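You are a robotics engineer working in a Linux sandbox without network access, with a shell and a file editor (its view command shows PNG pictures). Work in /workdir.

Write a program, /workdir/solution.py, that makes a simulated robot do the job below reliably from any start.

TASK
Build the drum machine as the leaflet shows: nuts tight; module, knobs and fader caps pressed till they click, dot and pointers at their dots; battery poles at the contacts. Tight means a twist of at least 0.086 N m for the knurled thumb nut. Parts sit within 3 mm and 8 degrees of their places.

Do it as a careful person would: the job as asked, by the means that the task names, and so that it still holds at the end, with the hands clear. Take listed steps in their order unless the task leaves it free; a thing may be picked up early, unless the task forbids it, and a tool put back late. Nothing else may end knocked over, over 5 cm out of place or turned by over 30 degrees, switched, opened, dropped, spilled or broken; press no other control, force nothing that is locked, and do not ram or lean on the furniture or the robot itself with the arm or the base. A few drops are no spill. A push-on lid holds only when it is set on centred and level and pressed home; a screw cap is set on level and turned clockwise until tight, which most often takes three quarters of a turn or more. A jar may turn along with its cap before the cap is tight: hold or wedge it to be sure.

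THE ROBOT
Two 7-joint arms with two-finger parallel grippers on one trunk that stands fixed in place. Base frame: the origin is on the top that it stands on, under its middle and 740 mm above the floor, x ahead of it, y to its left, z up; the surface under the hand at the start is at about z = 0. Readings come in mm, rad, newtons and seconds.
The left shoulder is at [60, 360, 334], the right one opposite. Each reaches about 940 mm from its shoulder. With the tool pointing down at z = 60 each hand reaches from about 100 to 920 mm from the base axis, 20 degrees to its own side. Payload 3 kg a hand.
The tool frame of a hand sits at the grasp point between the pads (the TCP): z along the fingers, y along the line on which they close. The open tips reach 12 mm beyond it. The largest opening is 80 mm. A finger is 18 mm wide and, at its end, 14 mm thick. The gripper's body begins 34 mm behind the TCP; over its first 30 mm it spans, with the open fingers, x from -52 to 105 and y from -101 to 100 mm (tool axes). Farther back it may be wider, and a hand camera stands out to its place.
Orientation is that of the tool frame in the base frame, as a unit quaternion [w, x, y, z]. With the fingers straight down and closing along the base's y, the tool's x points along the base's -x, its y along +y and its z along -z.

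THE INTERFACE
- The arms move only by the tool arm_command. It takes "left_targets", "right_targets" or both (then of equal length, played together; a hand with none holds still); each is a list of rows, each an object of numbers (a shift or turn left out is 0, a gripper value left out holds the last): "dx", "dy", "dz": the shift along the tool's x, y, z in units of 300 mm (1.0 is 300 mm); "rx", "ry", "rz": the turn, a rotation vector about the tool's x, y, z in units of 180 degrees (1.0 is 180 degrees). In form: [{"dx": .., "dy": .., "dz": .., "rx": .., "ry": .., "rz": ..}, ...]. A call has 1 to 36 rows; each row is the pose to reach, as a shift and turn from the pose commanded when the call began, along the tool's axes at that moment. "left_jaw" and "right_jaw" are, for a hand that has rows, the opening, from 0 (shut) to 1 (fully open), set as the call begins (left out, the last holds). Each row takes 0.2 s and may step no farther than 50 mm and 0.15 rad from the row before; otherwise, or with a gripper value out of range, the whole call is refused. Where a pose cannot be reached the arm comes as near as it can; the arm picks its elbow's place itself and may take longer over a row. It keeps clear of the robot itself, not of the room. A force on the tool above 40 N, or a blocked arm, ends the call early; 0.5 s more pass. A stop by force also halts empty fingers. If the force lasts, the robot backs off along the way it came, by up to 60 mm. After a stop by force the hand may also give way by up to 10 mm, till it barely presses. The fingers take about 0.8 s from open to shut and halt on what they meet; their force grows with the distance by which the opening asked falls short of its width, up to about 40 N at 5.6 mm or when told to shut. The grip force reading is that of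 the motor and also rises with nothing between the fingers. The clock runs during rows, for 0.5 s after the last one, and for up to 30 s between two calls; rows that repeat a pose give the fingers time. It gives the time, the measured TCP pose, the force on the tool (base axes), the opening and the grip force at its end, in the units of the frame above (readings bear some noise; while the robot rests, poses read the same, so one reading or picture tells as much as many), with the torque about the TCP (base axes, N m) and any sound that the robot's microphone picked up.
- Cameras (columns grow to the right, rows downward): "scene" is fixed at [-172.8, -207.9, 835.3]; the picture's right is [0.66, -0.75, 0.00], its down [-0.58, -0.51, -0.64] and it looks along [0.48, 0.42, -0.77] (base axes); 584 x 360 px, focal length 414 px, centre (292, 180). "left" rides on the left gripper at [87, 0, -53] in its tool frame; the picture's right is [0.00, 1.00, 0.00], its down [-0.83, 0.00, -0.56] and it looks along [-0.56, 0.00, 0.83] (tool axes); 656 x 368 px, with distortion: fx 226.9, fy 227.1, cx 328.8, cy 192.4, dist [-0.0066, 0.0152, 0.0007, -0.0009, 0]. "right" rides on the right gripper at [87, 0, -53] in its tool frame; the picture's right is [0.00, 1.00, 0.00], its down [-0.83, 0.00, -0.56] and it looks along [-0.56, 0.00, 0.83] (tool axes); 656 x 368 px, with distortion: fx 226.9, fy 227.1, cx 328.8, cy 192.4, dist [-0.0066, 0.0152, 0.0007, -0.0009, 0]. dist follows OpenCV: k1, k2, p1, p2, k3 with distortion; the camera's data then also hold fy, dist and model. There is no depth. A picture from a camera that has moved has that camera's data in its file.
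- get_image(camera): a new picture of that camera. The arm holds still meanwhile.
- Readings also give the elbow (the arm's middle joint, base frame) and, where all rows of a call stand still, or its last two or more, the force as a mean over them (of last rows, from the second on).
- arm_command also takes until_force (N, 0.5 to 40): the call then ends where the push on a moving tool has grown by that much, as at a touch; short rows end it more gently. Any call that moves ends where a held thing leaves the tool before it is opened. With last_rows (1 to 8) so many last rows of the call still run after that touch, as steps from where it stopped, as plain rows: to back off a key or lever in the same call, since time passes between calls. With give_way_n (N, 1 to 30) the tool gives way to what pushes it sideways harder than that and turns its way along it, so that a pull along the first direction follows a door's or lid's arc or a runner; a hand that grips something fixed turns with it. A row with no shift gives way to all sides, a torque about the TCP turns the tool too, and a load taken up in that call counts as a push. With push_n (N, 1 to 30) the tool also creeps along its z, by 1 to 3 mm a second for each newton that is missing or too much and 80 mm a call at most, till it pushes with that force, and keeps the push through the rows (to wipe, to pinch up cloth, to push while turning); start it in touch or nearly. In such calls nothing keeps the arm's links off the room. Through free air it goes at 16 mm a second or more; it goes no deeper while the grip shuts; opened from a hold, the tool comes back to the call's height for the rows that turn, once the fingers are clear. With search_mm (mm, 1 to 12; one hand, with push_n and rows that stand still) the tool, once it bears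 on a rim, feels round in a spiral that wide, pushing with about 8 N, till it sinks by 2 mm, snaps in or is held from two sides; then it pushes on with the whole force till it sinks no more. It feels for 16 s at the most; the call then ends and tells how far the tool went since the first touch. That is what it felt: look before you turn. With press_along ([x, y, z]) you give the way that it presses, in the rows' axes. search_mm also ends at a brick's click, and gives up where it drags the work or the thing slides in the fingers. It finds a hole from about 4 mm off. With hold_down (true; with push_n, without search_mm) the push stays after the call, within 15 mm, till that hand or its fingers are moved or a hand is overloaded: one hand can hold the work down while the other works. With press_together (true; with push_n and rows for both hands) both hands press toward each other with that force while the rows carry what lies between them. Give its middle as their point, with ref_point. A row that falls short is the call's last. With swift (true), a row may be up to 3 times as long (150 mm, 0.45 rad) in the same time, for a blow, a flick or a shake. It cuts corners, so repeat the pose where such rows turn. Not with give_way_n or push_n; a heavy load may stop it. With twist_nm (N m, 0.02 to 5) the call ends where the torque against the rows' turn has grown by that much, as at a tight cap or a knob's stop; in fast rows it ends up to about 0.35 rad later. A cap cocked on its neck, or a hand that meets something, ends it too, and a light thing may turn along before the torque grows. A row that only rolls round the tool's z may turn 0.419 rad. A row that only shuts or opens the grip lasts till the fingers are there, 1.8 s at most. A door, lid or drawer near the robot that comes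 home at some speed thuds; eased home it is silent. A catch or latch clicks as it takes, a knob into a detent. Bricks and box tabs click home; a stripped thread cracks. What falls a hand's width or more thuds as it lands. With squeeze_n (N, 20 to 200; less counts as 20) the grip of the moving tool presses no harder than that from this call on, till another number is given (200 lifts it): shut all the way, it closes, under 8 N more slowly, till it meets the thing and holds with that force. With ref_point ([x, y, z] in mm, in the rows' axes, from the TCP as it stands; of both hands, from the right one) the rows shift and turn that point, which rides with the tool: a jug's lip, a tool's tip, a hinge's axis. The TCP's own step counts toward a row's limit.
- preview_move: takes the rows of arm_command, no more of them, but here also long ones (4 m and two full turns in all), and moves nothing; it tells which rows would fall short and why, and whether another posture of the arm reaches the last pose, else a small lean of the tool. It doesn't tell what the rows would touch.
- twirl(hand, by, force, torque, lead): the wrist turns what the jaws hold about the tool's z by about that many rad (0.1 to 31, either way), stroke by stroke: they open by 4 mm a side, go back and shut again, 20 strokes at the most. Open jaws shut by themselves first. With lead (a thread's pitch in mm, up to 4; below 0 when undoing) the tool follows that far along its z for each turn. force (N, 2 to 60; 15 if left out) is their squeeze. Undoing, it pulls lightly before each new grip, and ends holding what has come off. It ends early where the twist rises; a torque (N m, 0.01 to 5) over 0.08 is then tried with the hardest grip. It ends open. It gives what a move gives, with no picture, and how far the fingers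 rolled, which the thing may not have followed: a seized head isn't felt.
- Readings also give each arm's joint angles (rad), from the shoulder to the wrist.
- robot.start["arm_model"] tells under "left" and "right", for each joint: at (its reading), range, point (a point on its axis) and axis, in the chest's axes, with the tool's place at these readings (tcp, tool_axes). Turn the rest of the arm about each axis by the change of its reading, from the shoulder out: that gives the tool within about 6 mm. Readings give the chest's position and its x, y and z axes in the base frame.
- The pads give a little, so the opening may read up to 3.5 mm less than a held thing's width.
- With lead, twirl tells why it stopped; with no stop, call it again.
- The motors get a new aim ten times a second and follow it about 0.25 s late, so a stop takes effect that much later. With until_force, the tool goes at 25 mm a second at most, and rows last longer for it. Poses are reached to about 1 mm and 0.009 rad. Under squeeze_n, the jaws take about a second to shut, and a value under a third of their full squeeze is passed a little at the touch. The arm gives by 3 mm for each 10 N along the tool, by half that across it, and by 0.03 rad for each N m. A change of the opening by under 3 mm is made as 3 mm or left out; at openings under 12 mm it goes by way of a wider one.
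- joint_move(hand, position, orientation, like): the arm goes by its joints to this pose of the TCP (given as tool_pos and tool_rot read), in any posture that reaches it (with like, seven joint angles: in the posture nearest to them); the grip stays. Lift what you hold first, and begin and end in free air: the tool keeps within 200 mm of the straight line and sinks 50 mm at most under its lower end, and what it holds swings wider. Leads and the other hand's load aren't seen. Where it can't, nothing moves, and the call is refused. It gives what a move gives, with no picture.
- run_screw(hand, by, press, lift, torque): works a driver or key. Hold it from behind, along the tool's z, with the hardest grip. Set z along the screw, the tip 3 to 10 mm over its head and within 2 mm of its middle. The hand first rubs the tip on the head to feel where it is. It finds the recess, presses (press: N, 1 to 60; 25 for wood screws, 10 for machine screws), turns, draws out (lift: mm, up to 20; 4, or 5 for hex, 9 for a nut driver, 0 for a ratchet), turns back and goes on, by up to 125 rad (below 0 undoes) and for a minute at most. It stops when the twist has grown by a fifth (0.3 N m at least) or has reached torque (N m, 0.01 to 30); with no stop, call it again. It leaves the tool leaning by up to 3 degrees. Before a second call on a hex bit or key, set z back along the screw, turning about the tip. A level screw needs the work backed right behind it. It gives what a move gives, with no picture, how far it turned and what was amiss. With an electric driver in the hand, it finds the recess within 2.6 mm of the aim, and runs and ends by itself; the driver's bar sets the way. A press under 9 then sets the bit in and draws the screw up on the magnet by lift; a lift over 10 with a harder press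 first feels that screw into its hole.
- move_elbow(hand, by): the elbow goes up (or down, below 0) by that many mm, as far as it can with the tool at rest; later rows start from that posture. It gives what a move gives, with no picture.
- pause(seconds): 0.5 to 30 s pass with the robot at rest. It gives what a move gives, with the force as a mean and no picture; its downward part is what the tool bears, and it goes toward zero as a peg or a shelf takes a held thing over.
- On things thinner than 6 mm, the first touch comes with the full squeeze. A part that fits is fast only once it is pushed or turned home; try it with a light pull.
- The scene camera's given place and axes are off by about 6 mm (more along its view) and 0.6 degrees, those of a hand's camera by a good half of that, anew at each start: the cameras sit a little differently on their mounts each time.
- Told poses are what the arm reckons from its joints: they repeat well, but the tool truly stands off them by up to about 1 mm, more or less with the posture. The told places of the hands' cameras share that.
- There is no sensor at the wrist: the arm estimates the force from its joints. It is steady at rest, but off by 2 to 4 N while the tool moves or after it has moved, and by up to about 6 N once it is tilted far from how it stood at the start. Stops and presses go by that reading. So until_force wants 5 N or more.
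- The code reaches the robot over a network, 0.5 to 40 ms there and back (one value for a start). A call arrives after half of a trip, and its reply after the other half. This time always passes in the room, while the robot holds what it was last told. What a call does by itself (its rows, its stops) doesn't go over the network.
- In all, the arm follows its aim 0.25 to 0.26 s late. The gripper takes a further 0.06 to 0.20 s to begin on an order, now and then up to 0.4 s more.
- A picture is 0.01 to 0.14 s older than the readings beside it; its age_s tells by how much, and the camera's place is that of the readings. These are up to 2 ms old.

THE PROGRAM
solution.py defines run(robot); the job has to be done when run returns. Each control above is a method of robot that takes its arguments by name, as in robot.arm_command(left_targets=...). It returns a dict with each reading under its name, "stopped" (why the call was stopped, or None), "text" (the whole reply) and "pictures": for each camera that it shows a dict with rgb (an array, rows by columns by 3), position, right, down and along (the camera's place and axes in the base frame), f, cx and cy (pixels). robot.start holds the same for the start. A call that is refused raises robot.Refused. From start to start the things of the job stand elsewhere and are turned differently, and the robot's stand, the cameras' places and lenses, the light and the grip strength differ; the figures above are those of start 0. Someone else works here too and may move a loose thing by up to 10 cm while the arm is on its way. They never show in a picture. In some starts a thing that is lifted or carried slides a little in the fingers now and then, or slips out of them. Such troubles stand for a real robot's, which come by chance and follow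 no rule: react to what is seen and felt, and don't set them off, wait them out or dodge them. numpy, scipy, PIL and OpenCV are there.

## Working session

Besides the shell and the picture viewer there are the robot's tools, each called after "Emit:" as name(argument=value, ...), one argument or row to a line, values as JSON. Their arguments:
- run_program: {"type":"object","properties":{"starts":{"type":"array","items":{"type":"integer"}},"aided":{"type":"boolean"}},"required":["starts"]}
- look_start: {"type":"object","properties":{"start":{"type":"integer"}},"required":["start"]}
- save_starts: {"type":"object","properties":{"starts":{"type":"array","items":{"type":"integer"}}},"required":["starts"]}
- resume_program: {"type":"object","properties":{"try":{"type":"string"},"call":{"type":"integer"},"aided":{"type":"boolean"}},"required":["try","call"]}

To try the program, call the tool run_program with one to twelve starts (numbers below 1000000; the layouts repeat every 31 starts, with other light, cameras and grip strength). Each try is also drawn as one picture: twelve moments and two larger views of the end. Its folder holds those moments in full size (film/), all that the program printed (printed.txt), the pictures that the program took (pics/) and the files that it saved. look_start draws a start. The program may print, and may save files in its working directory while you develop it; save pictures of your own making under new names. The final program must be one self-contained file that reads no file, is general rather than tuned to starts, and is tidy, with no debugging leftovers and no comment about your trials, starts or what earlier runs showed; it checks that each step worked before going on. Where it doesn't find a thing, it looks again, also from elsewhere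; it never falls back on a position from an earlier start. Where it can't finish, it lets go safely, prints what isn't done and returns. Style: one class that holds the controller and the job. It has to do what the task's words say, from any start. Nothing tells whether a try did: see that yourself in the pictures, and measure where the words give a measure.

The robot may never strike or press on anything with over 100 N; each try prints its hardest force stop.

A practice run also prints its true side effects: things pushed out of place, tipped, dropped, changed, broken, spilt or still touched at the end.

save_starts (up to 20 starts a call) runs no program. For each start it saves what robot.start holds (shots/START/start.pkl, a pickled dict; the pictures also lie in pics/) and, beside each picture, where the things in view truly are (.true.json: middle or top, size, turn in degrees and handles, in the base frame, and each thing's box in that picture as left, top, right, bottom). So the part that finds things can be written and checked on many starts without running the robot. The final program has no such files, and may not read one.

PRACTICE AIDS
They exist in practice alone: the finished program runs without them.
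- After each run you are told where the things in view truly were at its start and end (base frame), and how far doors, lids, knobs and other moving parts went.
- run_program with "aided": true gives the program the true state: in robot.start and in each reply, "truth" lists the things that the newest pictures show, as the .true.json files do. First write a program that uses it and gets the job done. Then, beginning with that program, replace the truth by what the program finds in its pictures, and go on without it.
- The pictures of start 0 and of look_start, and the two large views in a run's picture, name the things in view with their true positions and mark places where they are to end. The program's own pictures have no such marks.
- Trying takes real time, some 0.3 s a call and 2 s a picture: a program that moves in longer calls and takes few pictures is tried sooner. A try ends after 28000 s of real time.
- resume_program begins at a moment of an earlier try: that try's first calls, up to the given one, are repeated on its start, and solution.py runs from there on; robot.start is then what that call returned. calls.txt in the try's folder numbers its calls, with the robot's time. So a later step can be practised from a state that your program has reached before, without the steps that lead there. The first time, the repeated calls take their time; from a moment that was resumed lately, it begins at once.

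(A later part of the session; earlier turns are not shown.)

```bash
cd /workdir && ls && wc -l src/*.py && cat build.sh
```

```text
__pycache__
build.sh
dev
dg.sh
lg.sh
pics
runs
shots
sm.sh
solution.py
src
start0
tmp
   181 src/00_head.py
    69 src/10_geom.py
    80 src/20_kin.py
    75 src/25_room.py
    69 src/30_motion.py
   236 src/35_travel.py
   166 src/40_vision.py
    61 src/45_case.py
   232 src/48_find.py
    84 src/50_survey.py
   200 src/55_plan.py
   158 src/60_watch.py
   189 src/65_handle.py
   153 src/68_stray.py
   209 src/70_job.py
     3 src/99_run.py
  2165 total
#!/bin/bash
# ./build.sh            -> final solution.py ; ./build.sh dev/x.py -> practice build with logging
cd /workdir
if [ -z "$1" ]; then cat src/[0-9]*.py > solution.py; else cat src/[0-9]*.py dev/base.py "$@" > solution.py; fi
cat src/[0-9]*.py > tmp/core.py
python3 -m py_compile solution.py && wc -l solution.py
```

```bash
cd /workdir && cat src/60_watch.py src/65_handle.py
```

```text
    # ------------------------------------------------------------------ keeping track

    def _of_sort(self, sort, things):
        return [thing for thing in things if self._sort(thing) == sort]

    def _missing(self, sort):
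        """How many parts of a sort are not accounted for."""
        known = [part for part in self.loose if not part.doubts] + [held.thing for held in self.held.values() if held]
        return STOCK.get(sort, 1) - len(self._of_sort(sort, known + self.done))

    def _update(self, view):
        """Brings the small parts' places up to date with a picture: someone may have moved one."""
        def pixel(part):
            return self._project(view, part.pose[:3, 3] + [0, 0, 8])

        def plain(part):
            steep = np.linalg.norm(view.centre - part.pose[:3, 3]) < 2 * view.centre[2]
            return part.kind != "plate" and not part.astray and steep and not self._lookup(view.fingers, pixel(part), True)

        seen = list(filter(plain, self._parts_in([view])))
        for part in list(filter(plain, self.loose)):
            same = [other for other in self._of_sort(self._sort(part), seen) if self._apart(other, part) < 16]
            if same and self._apart(same[0], part) > 6:
                part.pose, part.measured = self._alike(part.kind, same[0].pose, part.pose), False
            elif not same and self._lookup(view.table, pixel(part), False):
                self._forget(part)
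        for part in seen:
            sort = self._sort(part)
            wanted = len(self._of_sort(sort, self.done)) < STOCK[sort] and self._missing(sort) >= 0
            new = all(self._distance(other, part.pose[:3, 3]) > 6 for other in self.loose)
            if wanted and new and part.score > 0.6 and self._mapped(part) < 40:
                self.loose.append(part)
                self._unmap([part])

    def _forget(self, part):
        self.loose = [other for other in self.loose if other is not part]

    def _alike(self, kind, pose, like):
        """Of the poses that are all one for a kind of part, the one turned most like another."""
        turn = SYMMETRY[kind] or 1e-3
        return pose @ self._pose(yaw=turn * np.round((self._yaw(like) - self._yaw(pose)) / turn))

    def _locate(self, view, kind, pose, ways, turn=0):
        """Fits a part to a picture: shifted along some ways by some steps, and turned within a range.

        The plate is large enough to be fitted in all six freedoms. The battery's band is as dark as
        a shadow, so it is told by its colour.
        """
        shots = self._part_shots(view, kind)
        if kind == "plate":
            return self._fit(shots, pose, np.eye(6), (9, 6, 3, 2), stiffness=0.5)
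        hints = []
        if kind == "battery":
            unbanded = self._coloured(self._tint(view), "orange") | self._coloured(view, "red") | view.table
            band = self._along(self._ring(*MARKS[kind].shape)[::-1], 0.7)
            hints = [(view, cv2.blur(unbanded.astype(np.float32), (3, 3)), lambda pose: band, view.fingers)]
        turn *= kind != "nut"
        pose = self._hunt(shots + hints, pose, ways, np.arange(-turn / 2, turn / 2 + 1, 4))
        freedoms = [(*way, 0, 0, 0) for way, _ in ways] + [(0, 0, 0, *30 * pose[:3, 2])] * bool(turn)
        fit = self._fit(shots, pose, freedoms, (2, 1.5), stiffness=0.3)
        if hints:
            fit.share = min(fit.share + 0.15, 1 - self._covers(view, unbanded, fit.pose, *MARKS[kind].shape))
        elif kind in MARKS:
            fine = self._fit(shots[1:], fit.pose, freedoms, (1.5, 1.5), stiffness=3.0)
            fit.pose, fit.share = fine.pose, min(fit.share + 0.2, fine.share)
        if kind == "knob" and fit.share > SURE:
            fit.pose = self._pointed(view, fit.pose)
        return fit

    def _pointed(self, view, pose):
        """A knob's pose, turned to the middle line of its pointer where that is well within its top."""
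        x, y = np.mgrid[-2.6:2.7:0.2, 2.0:6.6:0.25]
        points = np.dstack([x, y, np.full_like(x, MARKS["knob"].shape[4])])
        line = pose
        for _ in range(3):
            shades = self._sample(view.light, self._project(view, self._apply(line, points)))[..., 0]
            weights = np.maximum(shades - shades.mean(0), 1e-9)
            middles = np.r_[self._apply(np.linalg.inv(line), pose[:3, 3])[0], (weights * x).sum(0) / weights.sum(0)]
            slope, shift = np.polyfit(np.r_[0, y[0]], middles, 1, w=np.r_[2, np.ones(len(y[0]))])
            line = line @ self._pose(shift, yaw=-np.degrees(slope))
        return pose @ self._pose(yaw=self._yaw(np.linalg.inv(pose) @ line))

    def _covers(self, view, mask, pose, length, width, x, y, z):
        """The share of a level face of a part that a mask covers."""
        points = self._along(self._ring(0.65 * length, 0.65 * width, x, y, z), 1.0)[:, :3]
        return self._lookup(mask, self._project(view, self._apply(pose, points)), False).mean()

    def _measure(self, view, part):
        """Finds just how a part stands on the table, and tells whether it does so the right way up."""
        ways = [(way, np.arange(-13, 14)) for way in np.eye(3)[:2]]
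        plate = part.kind == "plate"
        fit = self._locate(view, part.kind, part.pose if plate else self._standing(part), ways, HANDLING[part.kind].turn)
        part.astray = fit.share < (SURE if plate else UPRIGHT)
        if not part.astray:
            part.pose, part.measured, part.doubts = fit.pose, True, 0
        elif plate:
            self._forget(part)
        return not part.astray

    def _on_seat(self, view, step):
        """The pose of a step's part if a picture shows it on its seat or a little above it, else None."""
        ways = [(np.eye(3)[2], np.arange(-2, 7, 0.5)), (view.tool[:3, 1], np.arange(-2, 2.5, 0.5))]
        fit = self._locate(view, step.kind, self._seat(step), ways, 360 if step.kind == "knob" else 24)
        length, width, _, top, x, y, _ = SOLIDS[step.kind][0]
        coloured = self._covers(view, self._coloured(self._tint(view), step.colour), fit.pose, length, width, x, y, top)
        return fit.pose if fit.share > SURE and (step.kind == "plate" or coloured > 0.25) else None

    def _track_case(self, view, hide=()):
        """Finds just how the case stands, for the hand that took a picture over it; tells whether it is there.

        A little height and tilt are let in as well: they take up the arm's own errors in this posture.
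        """
        shots = self._case_shots(view, hide)
        level = self._pose(*self.case.pose[:2, 3], 0.0, self._yaw(self.case.pose))
        rough = self._fit(shots, level, ON_TABLE, (7, 4, 2, 2))
        fine = self._fit(shots[:1], rough.pose, np.diag([1, 1, 0.75, 0.2, 0.2, 1]), (3, 2, 2), stiffness=2.0)
        if max(rough.share, fine.share - 0.25) < SURE:
            self._find_case(view.camera)
            return False
        self.case.pose = fine.pose
        return True

    def _find_case(self, hand):
        """Looks for the case from high above, near its last place."""
        x, y = self.case.pose[:2, 3]
        for dx, dy in ((0, 0), (80, -80), (80, 80)):
            view = self._look(hand, x + dx, y + dy)
            case = view and self._find_large("case", [view])
            if case:
                self.case.pose = case.pose
                return
        raise self.Trouble("the case is not to be seen")

    def _search(self, sort, first=()):
        """Looks for a missing part of some sort: from some spots first, then all over the table."""
        hands = sorted(HANDS, key=self.parked.__contains__)
        examined = []
        for hand, *spot in [*first, *((hand, *spot) for hand in hands for spot in SURVEY_SPOTS[hand])]:
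            with suppress(self.Trouble):
                self._take_over(hand, np.array(spot))
                view = self._look(hand, *spot)
                if view:
                    self._seek(view, sort, examined)
            if self._missing(sort) <= 0:
                return

    def _seek(self, view, sort, examined):
        """Adds the parts of a sort that a picture shows; those that are in doubt are examined, once."""
        if sort[0] == "plate":
            self.loose += filter(None, [self._find_plate(view) or self._find_large("plate", [view])])
            return
        self._update(view)
        for part in self._suspects(view, sort):
            if self._missing(sort) > 0 and all(self._apart(part, other) > 25 for other in examined):
                examined.append(part)
                if self._examine(part):
                    self.loose.append(part)

    # ------------------------------------------------------------------ handling

    def _close_by(self, hand, pose):
        """Whether a hand is about straight over a pose."""
        change = self._between(self.aim[hand], self._raised(pose, self.aim[hand][2, 3] - pose[2, 3]))
        return np.linalg.norm(change[:3]) < 20 and np.linalg.norm(change[3:]) < 12

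    def _hover(self, pick):
        """Brings a hand over a part and measures it; tells whether it can be taken as planned."""
        part = pick.part
        view = self._view_from(pick)
        self._update(view)
        if not any(part is other for other in self.loose):
            return False
        if not self._measure(view, part):
            self.barred.append(pick)
            return False
        return bool(self._close_by(pick.hand, part.pose @ pick.grip)
                    and self._pick(pick.hand, part, pick.grip, pick.opening, slack=SLACK))

    def _grasp(self, pick):
        """Shuts a hand on the part under it, and finds how that sits in the fingers."""
        hand, part = pick.hand, pick.part
        grip = part.pose @ pick.grip
        sight = part.pose[:3, 3] - self._apply(self.aim[hand], CAMERA)
        self._line(hand, self._raised(grip, self.aim[hand][2, 3] - grip[2, 3] - 8), grip,
                   opening=pick.opening, until_force=12)
        part.measured = False
        self._expect_at(hand, grip)
        width = self._jaws(hand, 0, squeeze_n=200)
        if not 7 < width < pick.opening - 2.5:
            raise self.Trouble(f"the fingers did not shut on the {part.kind}")
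        part.astray |= part.kind == "pad" and width > self._span("pad", pick.grip) + 1.5
        if not part.astray:
            part.pose = self._centred(self._snap(hand), part.kind, part.pose, sight)
        self._forget(part)
        self.held[hand] = SimpleNamespace(thing=part, pose=np.linalg.inv(self._tool(hand)) @ part.pose, width=width, chances=2)

    def _centred(self, view, kind, pose, sight):
        """The pose of a part that the fingers have shut on, given the line of sight on which it was seen before."""
        across = view.tool[:3, 1]
        middle = self._apply(pose, (*HANDLE, 0) if kind == "plate" else (0, 0, 0))
        pose = self._shifted(pose, *(across * (across @ (view.tool[:3, 3] - middle))))
        ways = [(sight / np.linalg.norm(sight), np.arange(-2.5, 3, 0.5)), (across, (-0.5, 0, 0.5))]
        fit = self._locate(view, kind, pose, ways, 64 * (kind == "knob"))
        return fit.pose if fit.share > SURE else pose

    def _pick_up(self, pick):
        hand = pick.hand
        with self._trying(hand, pick.pose):
            self._grasp(pick)
        self._line(hand, self._raised(self.aim[hand], pick.pose[2, 3] - self.aim[hand][2, 3]), rest=0)

    def _check_hold(self, view):
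        """Follows a part that has slid down or turned in the fingers; tells whether the picture shows it."""
        held = self.held[view.camera]
        kind = held.thing.kind
        ways = [(np.eye(3)[2], np.arange(-9, 2.5, 0.5)), (view.tool[:3, 1], (-0.5, 0, 0.5))]
        fits = [self._locate(view, kind, view.tool @ self._pose(pitch=swing) @ held.pose, ways, 120 * (kind == "knob"))
                for swing in (range(-30, 31, 10) if kind == "plate" else [0])]
        fit = max(fits, key=lambda fit: fit.matched)
        risen = fit.pose[2, 3] - (view.tool @ held.pose)[2, 3] if kind == "pad" else 0.0
        if fit.share > SURE:
            held.pose = np.linalg.inv(view.tool) @ self._shifted(fit.pose, z=-max(risen, 0))
        return fit.share > SURE

    def _let_go(self, hand, free):
        """Opens the fingers by so much and draws them straight up."""
        self.held[hand] = None
        self._jaws(hand, self.state[hand + "_width"] + free)
        self._draw_up(hand)

    def _draw_up(self, hand):
        self.aim[hand] = self._tool(hand)
        height = CARRY_HEIGHT + 22 - self.aim[hand][2, 3]
        if height > 5:
            self._line(hand, self._raised(self.aim[hand], max(height, 30)), rest=2)
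            self.aim[hand] = self._tool(hand)

    def _set_down(self, hand, spots):
        """Sets what a hand holds on the table, in the handiest of some poses."""
        held = self.held[hand]
        poses = [spot @ np.linalg.inv(held.pose) for spot in spots]
        goals = [(self._dip(hand, pose, 0.0, held.width + 10, (), self._joints(hand), SLACK), pose) for pose in poses]
        for goal, pose in sorted((pair for pair in goals if pair[0]), key=lambda pair: pair[0].cost):
            self._update(self._view_from(goal))
            if self._dip(hand, pose, 0.0, held.width + 10, (), slack=SLACK):
                self._line(hand, self._raised(pose, 20), until_force=12, rest=0)
                self._expect_at(hand, self._raised(pose, 20))
                self._line(hand, self._raised(pose, -1), step=2.5, until_force=8)
                held.thing.pose = self._tool(hand) @ held.pose
                held.thing.pose = self._standing(held.thing)
                self.loose.append(held.thing)
                return self._let_go(hand, 8.0)
        raise self.Trouble(f"there is no room to set the {held.thing.kind} down")

    def _put_aside(self, hand, lean=0.0):
        """Sets what a hand holds down at a free place: upright, or if it has fallen, with the tool at some lean."""
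        held = self.held[hand]
        spots = []
        for yaw in range(0, 360, 45):
            pose = self._down(0, 0, 0, yaw, lean) if held.thing.astray else self._pose(yaw=yaw) @ np.linalg.inv(held.pose)
            lying = pose @ held.pose
            lowest = min(self._apply(lying, self._corners(*SOLIDS[held.thing.kind]))[:, 2].min(),
                         self._apply(pose, self._finger_points(held.width / 2))[:, 2].min() - 2.5,
                         (self._apply(pose, HAND_SPHERES[:, :3])[:, 2] - HAND_SPHERES[:, 3]).min() - 5)
            spots += [self._shifted(lying, *(spot[:2, 3] - lying[:2, 3]), -lowest * held.thing.astray)
                      for spot in self._spots(held.thing, self._yaw(lying), [hand])]
        self._set_down(hand, spots)

    def _in_case(self, hand):
        """The pose of what a hand holds, in the case's frame."""
        return np.linalg.inv(self.case.pose) @ self._tool(hand) @ self.held[hand].pose

    def _insert(self, hand, step, grip):
        """Lowers the part in a hand onto its seat, feeling for the way in if it bears on a rim."""
        def sunk():
            return self.clicked and way.push or self._in_case(hand)[2, 3] < rest + 1.8

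        way = HANDLING[step.kind]
        rest = way.rest + 3.0 * self._crowded(step, grip)
        pose = self._seat(step) @ grip
        over = self._shifted(pose, z=way.entry + 4 - step.seat[2])
        with self._trying(hand, self.aim[hand]):
            self._line(hand, self._shifted(pose, z=self.aim[hand][2, 3] - pose[2, 3] - 2), over, until_force=12)
            self._expect_at(hand, over)
        if step.kind != "pad":
            self._align(hand, over)
        self.clicked, self.run = False, 0.0
        self._line(hand, self._shifted(self.aim[hand], z=rest - 0.7 - way.entry - 4), step=2.5, until_force=9)
        if not sunk() and step.kind not in ("pad", "plate"):
            self._play(hand, [self.aim[hand]] * 3, push_n=8, search_mm=3)
        if not sunk():
            raise self.Trouble(f"the {step.kind} does not go into its seat")

    def _point(self, hand):
        """Turns the knob in a hand on its shaft till it points at its dot."""
        for allowed in (1.2, 1.5, 2.5, 4.0):
            seen = self._check_hold(self._snap(hand))
            askew = self._yaw(self._in_case(hand))
            if abs(askew) < allowed:
                return seen or self._misgive("the knob's pointer is not to be seen")
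            knob = self.aim[hand] @ self.held[hand].pose
            self._line(hand, knob @ self._pose(yaw=-askew) @ np.linalg.inv(self.held[hand].pose), rest=2)
        raise self.Trouble("the knob does not turn to its dot")

    def _press(self, hand, step):
        """Presses the part in a hand till it clicks."""
        for more in (0, 3, 6):
            if not self.clicked:
                self._play(hand, [self.aim[hand]] * 10, push_n=HANDLING[step.kind].push + more)
        if not self.clicked:
            self._misgive(f"the {step.kind} does not click")

    def _roll(self, hand, place, yaw, turn, opening=None, wait=0, **options):
        """Rolls a hand at a place by a turn that ends at a yaw, after some rows' wait for the jaws."""
        count = int(abs(turn) / 23.5) + 1
        rows = [self._down(*place, yaw + turn * (row / count - 1)) for row in range(1, count + 1)]
        self._play(hand, [self.aim[hand]] * wait + rows, opening, **options)
        self._expect_at(hand, rows[-1])

    def _screw(self, hand, step):
        """Runs the nut in a hand down its stud in strokes of the wrist, and tightens it."""
        back, on = self._stroke(hand, self._joints(hand))
        if back + on < 45:
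            raise self.Trouble("the wrist has no room to turn the nut")
        end = self._yaw(self.aim[hand]) - on
        nut = self._tool(hand) @ self.held[hand].pose
        axis = (*nut[:2, 3], self._seat(step)[2, 3] + HANDLING["nut"].tips + TIP + 2)
        opening = SOLIDS["nut"][0][0] + HANDLING["nut"].free
        self.held[hand] = None
        self._jaws(hand, opening)
        self._line(hand, self._down(*axis, end + on), rest=0)
        turn = on
        while self.run < FREE_RUN:
            self._roll(hand, axis, end, -turn, 0, 2, squeeze_n=20)
            if self.state[hand + "_width"] < 10:
                raise self.Trouble("the nut is not on its stud")
            self.run += turn
            turn = np.clip(FREE_RUN - self.run, 30, back + on) if self.run < FREE_RUN else min(back + on, 150)
            self._roll(hand, axis, end + turn, turn, opening, 1)
        for _ in range(int(1500 / turn)):
            self._call("twirl", hand=hand, by=np.radians(turn), torque=NUT_TORQUE, lead=PITCH)
            self.aim[hand] = self._tool(hand)
            if "torque asked" in self.state["text"]:
                return
            self._line(hand, self._down(*axis, end + turn), opening=opening, rest=0)
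        raise self.Trouble("the nut does not get tight")
```

```bash
cd /workdir && cat src/70_job.py src/68_stray.py
```

```text
    # ------------------------------------------------------------------ the job

    def _fetch(self, step):
        """Takes up a part for a step, in a grip that can bring it to its seat; gives the hand."""
        sort = self._sort(step)
        for _ in range(16):
            if all(part.doubts for part in self._of_sort(sort, self.loose)):
                self._search(sort)
            parts = self._of_sort(sort, self.loose)
            if not parts:
                raise self.Trouble(f"no {step.colour} {step.kind} is to be seen")
            parts = [part for part in parts if part.doubts == min(other.doubts for other in parts)]
            strays = [part for part in parts if part.astray or self._aloft(part)]
            if strays:
                self._right(strays[0])
                continue
            seatings = {hand: self._seatings(hand, step) for hand in HANDS}
            if not any(seatings.values()):
                self._relent()
                raise self.Trouble(f"neither hand reaches the {step.kind}'s seat")
            plan = self._plan(parts, step, seatings)
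            if not plan or plan.cost > FLIP:
                plan = self._cheapest([plan, self._relay_plan(parts, step, seatings)])
            if not plan:
                self._look_closer(parts)
                raise self.Trouble(f"neither hand can bring the {step.kind} to its seat")
            hand = plan.pick.hand
            if step.kind == "plate" and plan.spot is None and self.gauged != hand:
                if self._gauge(plan.seating, step):
                    self._review(hand)
                    self.gauged = hand
            elif self._hover(plan.pick):
                self._pick_up(plan.pick)
                if plan.spot is None:
                    return hand
                held = self.held[hand]
                held.chances = 0
                self._set_down(hand, [plan.spot @ self._pose(yaw=turn) for turn in (0, self._yaw(plan.pick.grip @ held.pose))])
        raise self.Trouble(f"the {step.kind} is not where it is seen")

    def _gauge(self, seating, step):
        """Measures the case with an empty hand from over a seat; gives the picture if the hand is still over it."""
        view = self._view_from(seating)
        return self._track_case(view) and self._close_by(seating.hand, self._seat(step) @ seating.grip) and view

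    def _review(self, hand):
        """After a fall, makes sure that the parts which lie loose in the case are still in their seats."""
        steps = [step for step in self.done if self.shaken and not HANDLING[step.kind].push]
        for view in self._circle([hand], self.case.pose, 3) if steps else []:
            steps = [step for step in steps if not self._sits(view, step)]
        self.shaken = False
        self.done = [step for step in self.done if step not in steps]
        if steps:
            raise self.Trouble(f"the {steps[0].kind} has been knocked out of its seat")

    def _deliver(self, hand, step):
        """Brings the part in a hand over its seat; gives the tool's pose on the part as it is to sit.

        The plate hides the case from the camera, so for it the case has to be gauged beforehand.
        """
        held = self.held[hand]
        held.chances -= 1
        for _ in range(4):
            ready = held.chances >= 0 and (self.gauged == hand if step.kind == "plate" else not held.thing.astray)
            seating = ready and self._cheapest(self._seatings(hand, step))
            if not seating:
                self._put_aside(hand)
                raise self.Trouble(f"the {step.kind} has to be taken anew")
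            turn = seating.grip @ held.pose
            view = self._view_from(seating)
            self._check_hold(view)
            grip = turn @ np.linalg.inv(held.pose)
            if step.kind == "plate" or self._track_case(view, self._hulls(step.kind, view.tool @ held.pose)):
                if self._close_by(hand, self._seat(step) @ grip):
                    return grip
        raise self.Trouble(f"the {step.kind} does not come over its seat")

    def _regrip(self, step):
        """Takes hold again of a part that was left on its seat; gives the hand."""
        seating = self._cheapest(seating for hand in HANDS for seating in self._seatings(hand, step))
        view = seating and self._gauge(seating, step)
        if not view:
            self._relent()
            raise self.Trouble(f"no hand comes over the {step.kind}")
        pose = self._on_seat(view, step)
        if pose is None:
            self.placed = None
            raise self.Trouble(f"the {step.kind} has left its seat")
        vars(seating).update(part=self._thing(*self._sort(step), pose),
                             opening=self._span(step.kind, seating.grip) + HANDLING[step.kind].free)
        self._grasp(seating)
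        return seating.hand

    def _relent(self):
        """Lets the hands come closer to things, and in the end try again what has failed."""
        self.leeway = min(self.leeway + 2, 6)
        self.berth -= 4
        if self.berth < ROBOT_GAP - 8:
            self.berth, self.barred = ROBOT_GAP, []

    def _misgive(self, reason):
        """Has a part's last work done again; if that changes nothing, says so and leaves it be."""
        self.misgivings += 1
        if self.misgivings <= 2:
            raise self.Trouble(reason)
        print(f"Not sure: {reason}.")

    def _sits(self, view, step):
        pose = self._on_seat(view, step)
        miss = np.full(6, np.inf) if pose is None else self._between(self._seat(step), pose)
        return np.linalg.norm(miss[:3]) < 4 and abs(miss[5]) < 8

    def _verify(self, hand, step):
        """Checks in a picture, and if that leaves doubt from other sides, that a step's part sits as it should."""
        def shown(view):
            return (step.kind == "plate" or self._track_case(view)) and self._sits(view, step)

        if not shown(self._snap(hand)) and not all(map(shown, self._circle([hand], self._pose(*self._seat(step)[:2, 3]), 2))):
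            self._misgive(f"the {step.kind} does not sit right")

    def _arrange(self):
        """Puts those pads first that a hand can hardly set in without a finger on the next seat in the row."""
        def rank(step):
            costs = [seating.cost for hand in HANDS if step.kind == "pad" for seating in self._seatings(hand, step)
                     if abs(seating.grip[0, 1]) < 0.5]
            return list(HANDLING).index(step.kind), -max(min(costs, default=np.inf), FLIP / 2)

        self.steps.sort(key=rank)

    def _undone(self):
        return [step for step in self.steps if step not in self.done]

    def _attempt(self):
        """Does what is left of the next step."""
        step = self._undone()[0]
        way = HANDLING[step.kind]
        hand = next((hand for hand in HANDS if self.held[hand]), None)
        if self.placed:
            hand = self._regrip(step)
            if not way.push and step.kind != "nut":
                self.placed = None
                self._draw_up(hand)
        if not self.placed:
            hand = hand or self._fetch(step)
            self._insert(hand, step, self._deliver(hand, step))
            self.placed = step
        if step.kind == "knob" and not self.clicked:
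            self._point(hand)
        if way.push:
            self._press(hand, step)
        if step.kind == "nut":
            self._screw(hand, step)
        self._let_go(hand, way.free)
        self._verify(hand, step)
        self.done.append(step)

    def _recover(self):
        """Gets the hands up and free after some trouble, and looks for what has slipped out of them."""
        self.gauged = None
        for hand in HANDS:
            if self._tool(hand)[2, 3] < CARRY_HEIGHT and (self.placed or not self.held[hand]):
                self.aim[hand] = self._tool(hand)
                self._let_go(hand, 5.0)
            self._draw_up(hand)
            with suppress(self.Trouble):
                self._back_off(hand)
        lost, self.lost = self.lost, None
        if lost and not self.placed:
            self._search(self._sort(lost.thing), [(lost.hand, *self._tool(lost.hand)[:2, 3], 300.0)])

    def _complete(self, action):
        """Tries something till it works, and recovers in between."""
        for attempt in range(ATTEMPTS):
            try:
                if attempt:
                    self._recover()
                return action()
            except self.Trouble:
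                if attempt == ATTEMPTS - 1:
                    raise

    def _withdraw(self):
        """Sets down what is still held and takes the hands up and away."""
        for hand in HANDS:
            if self.held[hand] and self.placed:
                self._let_go(hand, 5.0)
            self._draw_up(hand)
            if self.held[hand]:
                self._put_aside(hand)
            if self.case:
                self._park(hand, self.case.pose[:3, 3])

    def build(self):
        """Does the whole job, or as much of it as it can."""
        try:
            self._complete(self._survey)
            self._arrange()
            while self._undone():
                self._complete(self._attempt)
                self.barred, self.leeway, self.berth = [], 0.0, ROBOT_GAP
                self.placed, self.misgivings = None, 0
        except self.Trouble as trouble:
            print(f"Stopped: {trouble}.")
            print("Not done:", ", ".join(f"{step.colour} {step.kind}" for step in self._undone()))
        try:
            self._withdraw()
        except self.Trouble as trouble:
            print(f"The hands could not be taken away: {trouble}.")

    # ------------------------------------------------------------------ parts that have fallen

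    def _middle(self, part):
        """The middle of a part, or of the plate's handle."""
        _, _, foot, top, x, y, _ = SOLIDS[part.kind][part.kind == "plate"]
        return self._apply(part.pose, (x, y, (foot + top) / 2))

    def _standing(self, part):
        """The pose that a part would have if it stood upright on the table where it is."""
        pose = self._pose(*self._middle(part)[:2], 0.0, np.degrees(np.arctan2(*part.pose[1::-1, 0])))
        return pose @ self._pose(*np.negative(SOLIDS[part.kind][part.kind == "plate"][4:6]))

    def _fitted(self):
        """The parts on the case that the plate does not cover."""
        covered = ("module", "battery") * any(step.kind == "plate" for step in self.done)
        return [self._thing(*self._sort(step), self._seat(step)) for step in self.done if step.kind not in covered]

    def _unexplained(self, view, colour, part=None):
        """The patches of a colour that no known thing, other than a given part, accounts for."""
        known = [hull for other in self.loose + self._fitted() if other.colour == colour and other is not part
                 for hull in self._hulls(other.kind, other.pose)]
        return self._blobs(self._tint(view), colour, ~self._paint(view, known, grow=2), filled=0.25)

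    def _suspects(self, view, sort):
        """Where a view may show a part of some sort, on the table or on the case; the likeliest first."""
        case = self._paint(view, self._hulls("case", self.case.pose, BULK))
        matches = [self._match(view, blob, sort[0], 30.0 * self._lookup(case, blob.middle, False))
                   for blob in self._unexplained(view, sort[1])]
        parts = [self._thing(*sort, pose, cover) for cover, pose in matches if cover > 0.3]
        return sorted((part for part in parts if self._mapped(part) < 60), key=lambda part: -part.score)[:3]

    def _find_plate(self, view):
        """The loose plate, however it lies, from its pale patch in a picture; or None."""
        fits = []
        for blob, level in product(self._blobs(self._tint(view), "cream"), (3.0, 30.0, 50.0)):
            outline = np.float32([self._backproject(view, pixel, level)[:2] for pixel in blob.hull])
            middle, sides, yaw = cv2.minAreaRect(outline)
            if 150 < min(sides) and max(sides) < 260:
                fits += [self._fit(self._part_shots(view, "plate"), self._pose(*middle, level - 3, yaw + turn), np.eye(6),
                                   (9, 6, 4, 3, 2, 2), stiffness=0.1) for turn in range(0, 360, 90)]
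        best = max(fits, key=lambda fit: fit.matched, default=None)
        return self._thing("plate", "cream", best.pose, best.share) if best and best.share > 0.6 else None

    def _examine(self, part):
        """Fits a part that may lie anyhow to its outline from three sides; tells whether it is there."""
        middle = self._middle(part)
        ways = self._ring(2, 0)[:, :2].T
        outlines = []
        for view in self._circle(HANDS, self._pose(*middle[:2]), 3):
            blobs = [blob for blob in self._unexplained(view, part.colour, part)
                     if np.linalg.norm(self._backproject(view, blob.middle, middle[2]) - middle) < 30]
            if blobs:
                largest = max(blobs, key=lambda blob: blob.area)
                pieces = [blob.hull for blob in blobs if blob is largest or part.kind == "module"]
                outlines.append((view, (np.vstack(pieces) @ ways).max(0) + 1.0))
        if len(outlines) < 2:
            return False
        inside = self._apply(np.linalg.inv(part.pose), middle)
        corners = self._corners(*SOLIDS[part.kind]) - inside
        firm = 0.1 if self._aloft(part) else 1.0

        def misses(twist, start):
            """Marks and shadows only cut into an outline, and on the table a part lies on a face."""
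            points = self._apply(self._twisted(start, twist), corners)
            beyond = np.concatenate([(self._project(view, points) @ ways).max(0) - reach for view, reach in outlines])
            lift = points[:, 2].min() - np.clip(points[:, 2].min(), 0, SOLIDS[part.kind][0][2] if firm == 1 else 60)
            return np.r_[np.where(beyond > 0, np.log1p(np.abs(beyond)), beyond), np.tile([*firm * twist[3:5] / 4, lift], 3)]

        turns = np.array([[0, 0, 0], [180, 0, 0], [90, 0, 0], [0, 90, 0]])
        starts = [self._pose(*middle, yaw) @ self._twisted(np.eye(4), np.r_[0, 0, 0, turn])
                  for turn in turns for yaw in range(0, 360, 45)]
        fit, start = min(((least_squares(misses, np.zeros(6), loss="soft_l1", args=(start,), max_nfev=30), start)
                          for start in starts), key=lambda pair: pair[0].cost)
        if np.abs(fit.fun).mean() > 1.3:
            return False
        part.pose = self._twisted(start, fit.x) @ self._pose(*-inside)
        part.astray, part.doubts = True, 0
        if not self._aloft(part):
            self._confirm([view for view, _ in outlines], part)
        return True

    def _confirm(self, views, part):
        """Takes a part to stand upright if most of some pictures show that."""
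        copies = [self._thing(*self._sort(part), part.pose) for _ in views]
        upright = [copy for view, copy in zip(views, copies) if self._measure(view, copy)]
        part.astray = 2 * len(upright) < len(views)
        if not part.astray:
            part.pose, part.measured, part.doubts = upright[0].pose, True, 0

    def _look_closer(self, parts):
        """Maps what stands round some parts that no hand can get at."""
        self._relent()
        for part in parts:
            part.doubts += 1
        for part in parts:
            views = self._circle(HANDS, self._pose(*self._middle(part)[:2]), 4)
            self._carve(views)
            if part.kind != "plate" and not part.astray:
                self._confirm(views, part)

    def _aloft(self, part):
        """Whether a part lies on the case, or on something else that is not the table."""
        points = self._outline("plate", part.pose) if part.kind == "plate" else self._middle(part)[None]
        return bool(self._distance(self.case, points * [1, 1, 0] + [0, 0, 20]).min() < 0 or points[:, 2].min() > 27)

    def _under(self, part):
        """What a hand that takes a part has to come close to."""
        return [part, self.case] if self._aloft(part) else [part]

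    def _tipping(self, part, pinch):
        """The tool's lean at which a fallen part is best set down from a pinch, and what that costs.

        A part on its head is to come on its side, any other on its foot or head. It is tipped on the
        way that it went before, and never stood on its end.
        """
        length, width = SOLIDS[part.kind][0][:2]
        upright = abs(part.pose[2, 2])
        on_head = upright > 0.9 and not self._aloft(part)
        onward = (part.pose @ pinch.grip)[:3, 1] @ part.axis * (not 0.35 < upright < 0.9)
        costs = {}
        for end in LEANS[1:]:
            rises = np.abs(self._down(0, 0, 0, 0, end) @ np.linalg.inv(pinch.grip))[2]
            costs[end] = (14 * (rises[2] if on_head else 1 - rises[2] ** 2) + 8 * rises[0] * (0 < width < length)
                          - 6 * onward * np.clip((end - pinch.lean) / 60, -1, 1) + abs(end) / 40)
        return min(costs.items(), key=lambda pair: pair[1])

    def _right(self, part):
        """Takes a fallen part off the case, or tips it over on to its next side."""
        if part.kind != "plate" and not self._examine(part):
            part.astray, part.doubts = False, part.doubts + 1
            if self._aloft(part):
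                self._forget(part)
            return
        if not (part.astray or self._aloft(part)):
            return
        pinches = self._pinches(part)
        for pinch in pinches:
            pinch.end, cost = self._tipping(part, pinch)
            pinch.cost += cost
        pick = self._cheapest(self._reachable(part, pinches, 6))
        if not pick:
            self._look_closer([part])
            raise self.Trouble(f"neither hand can get hold of the fallen {part.kind}")
        if part.astray:
            self._view_from(pick)
        elif not self._hover(pick):
            return
        self._pick_up(pick)
        turn = pick.pinch.end - pick.pinch.lean
        axis = [0, np.sign(turn), 0] if abs(turn) > 40 else part.axis @ self.aim[pick.hand][:3, :3]
        self._put_aside(pick.hand, pick.pinch.end)
        part.axis = self.aim[pick.hand][:3, :3] @ axis
```

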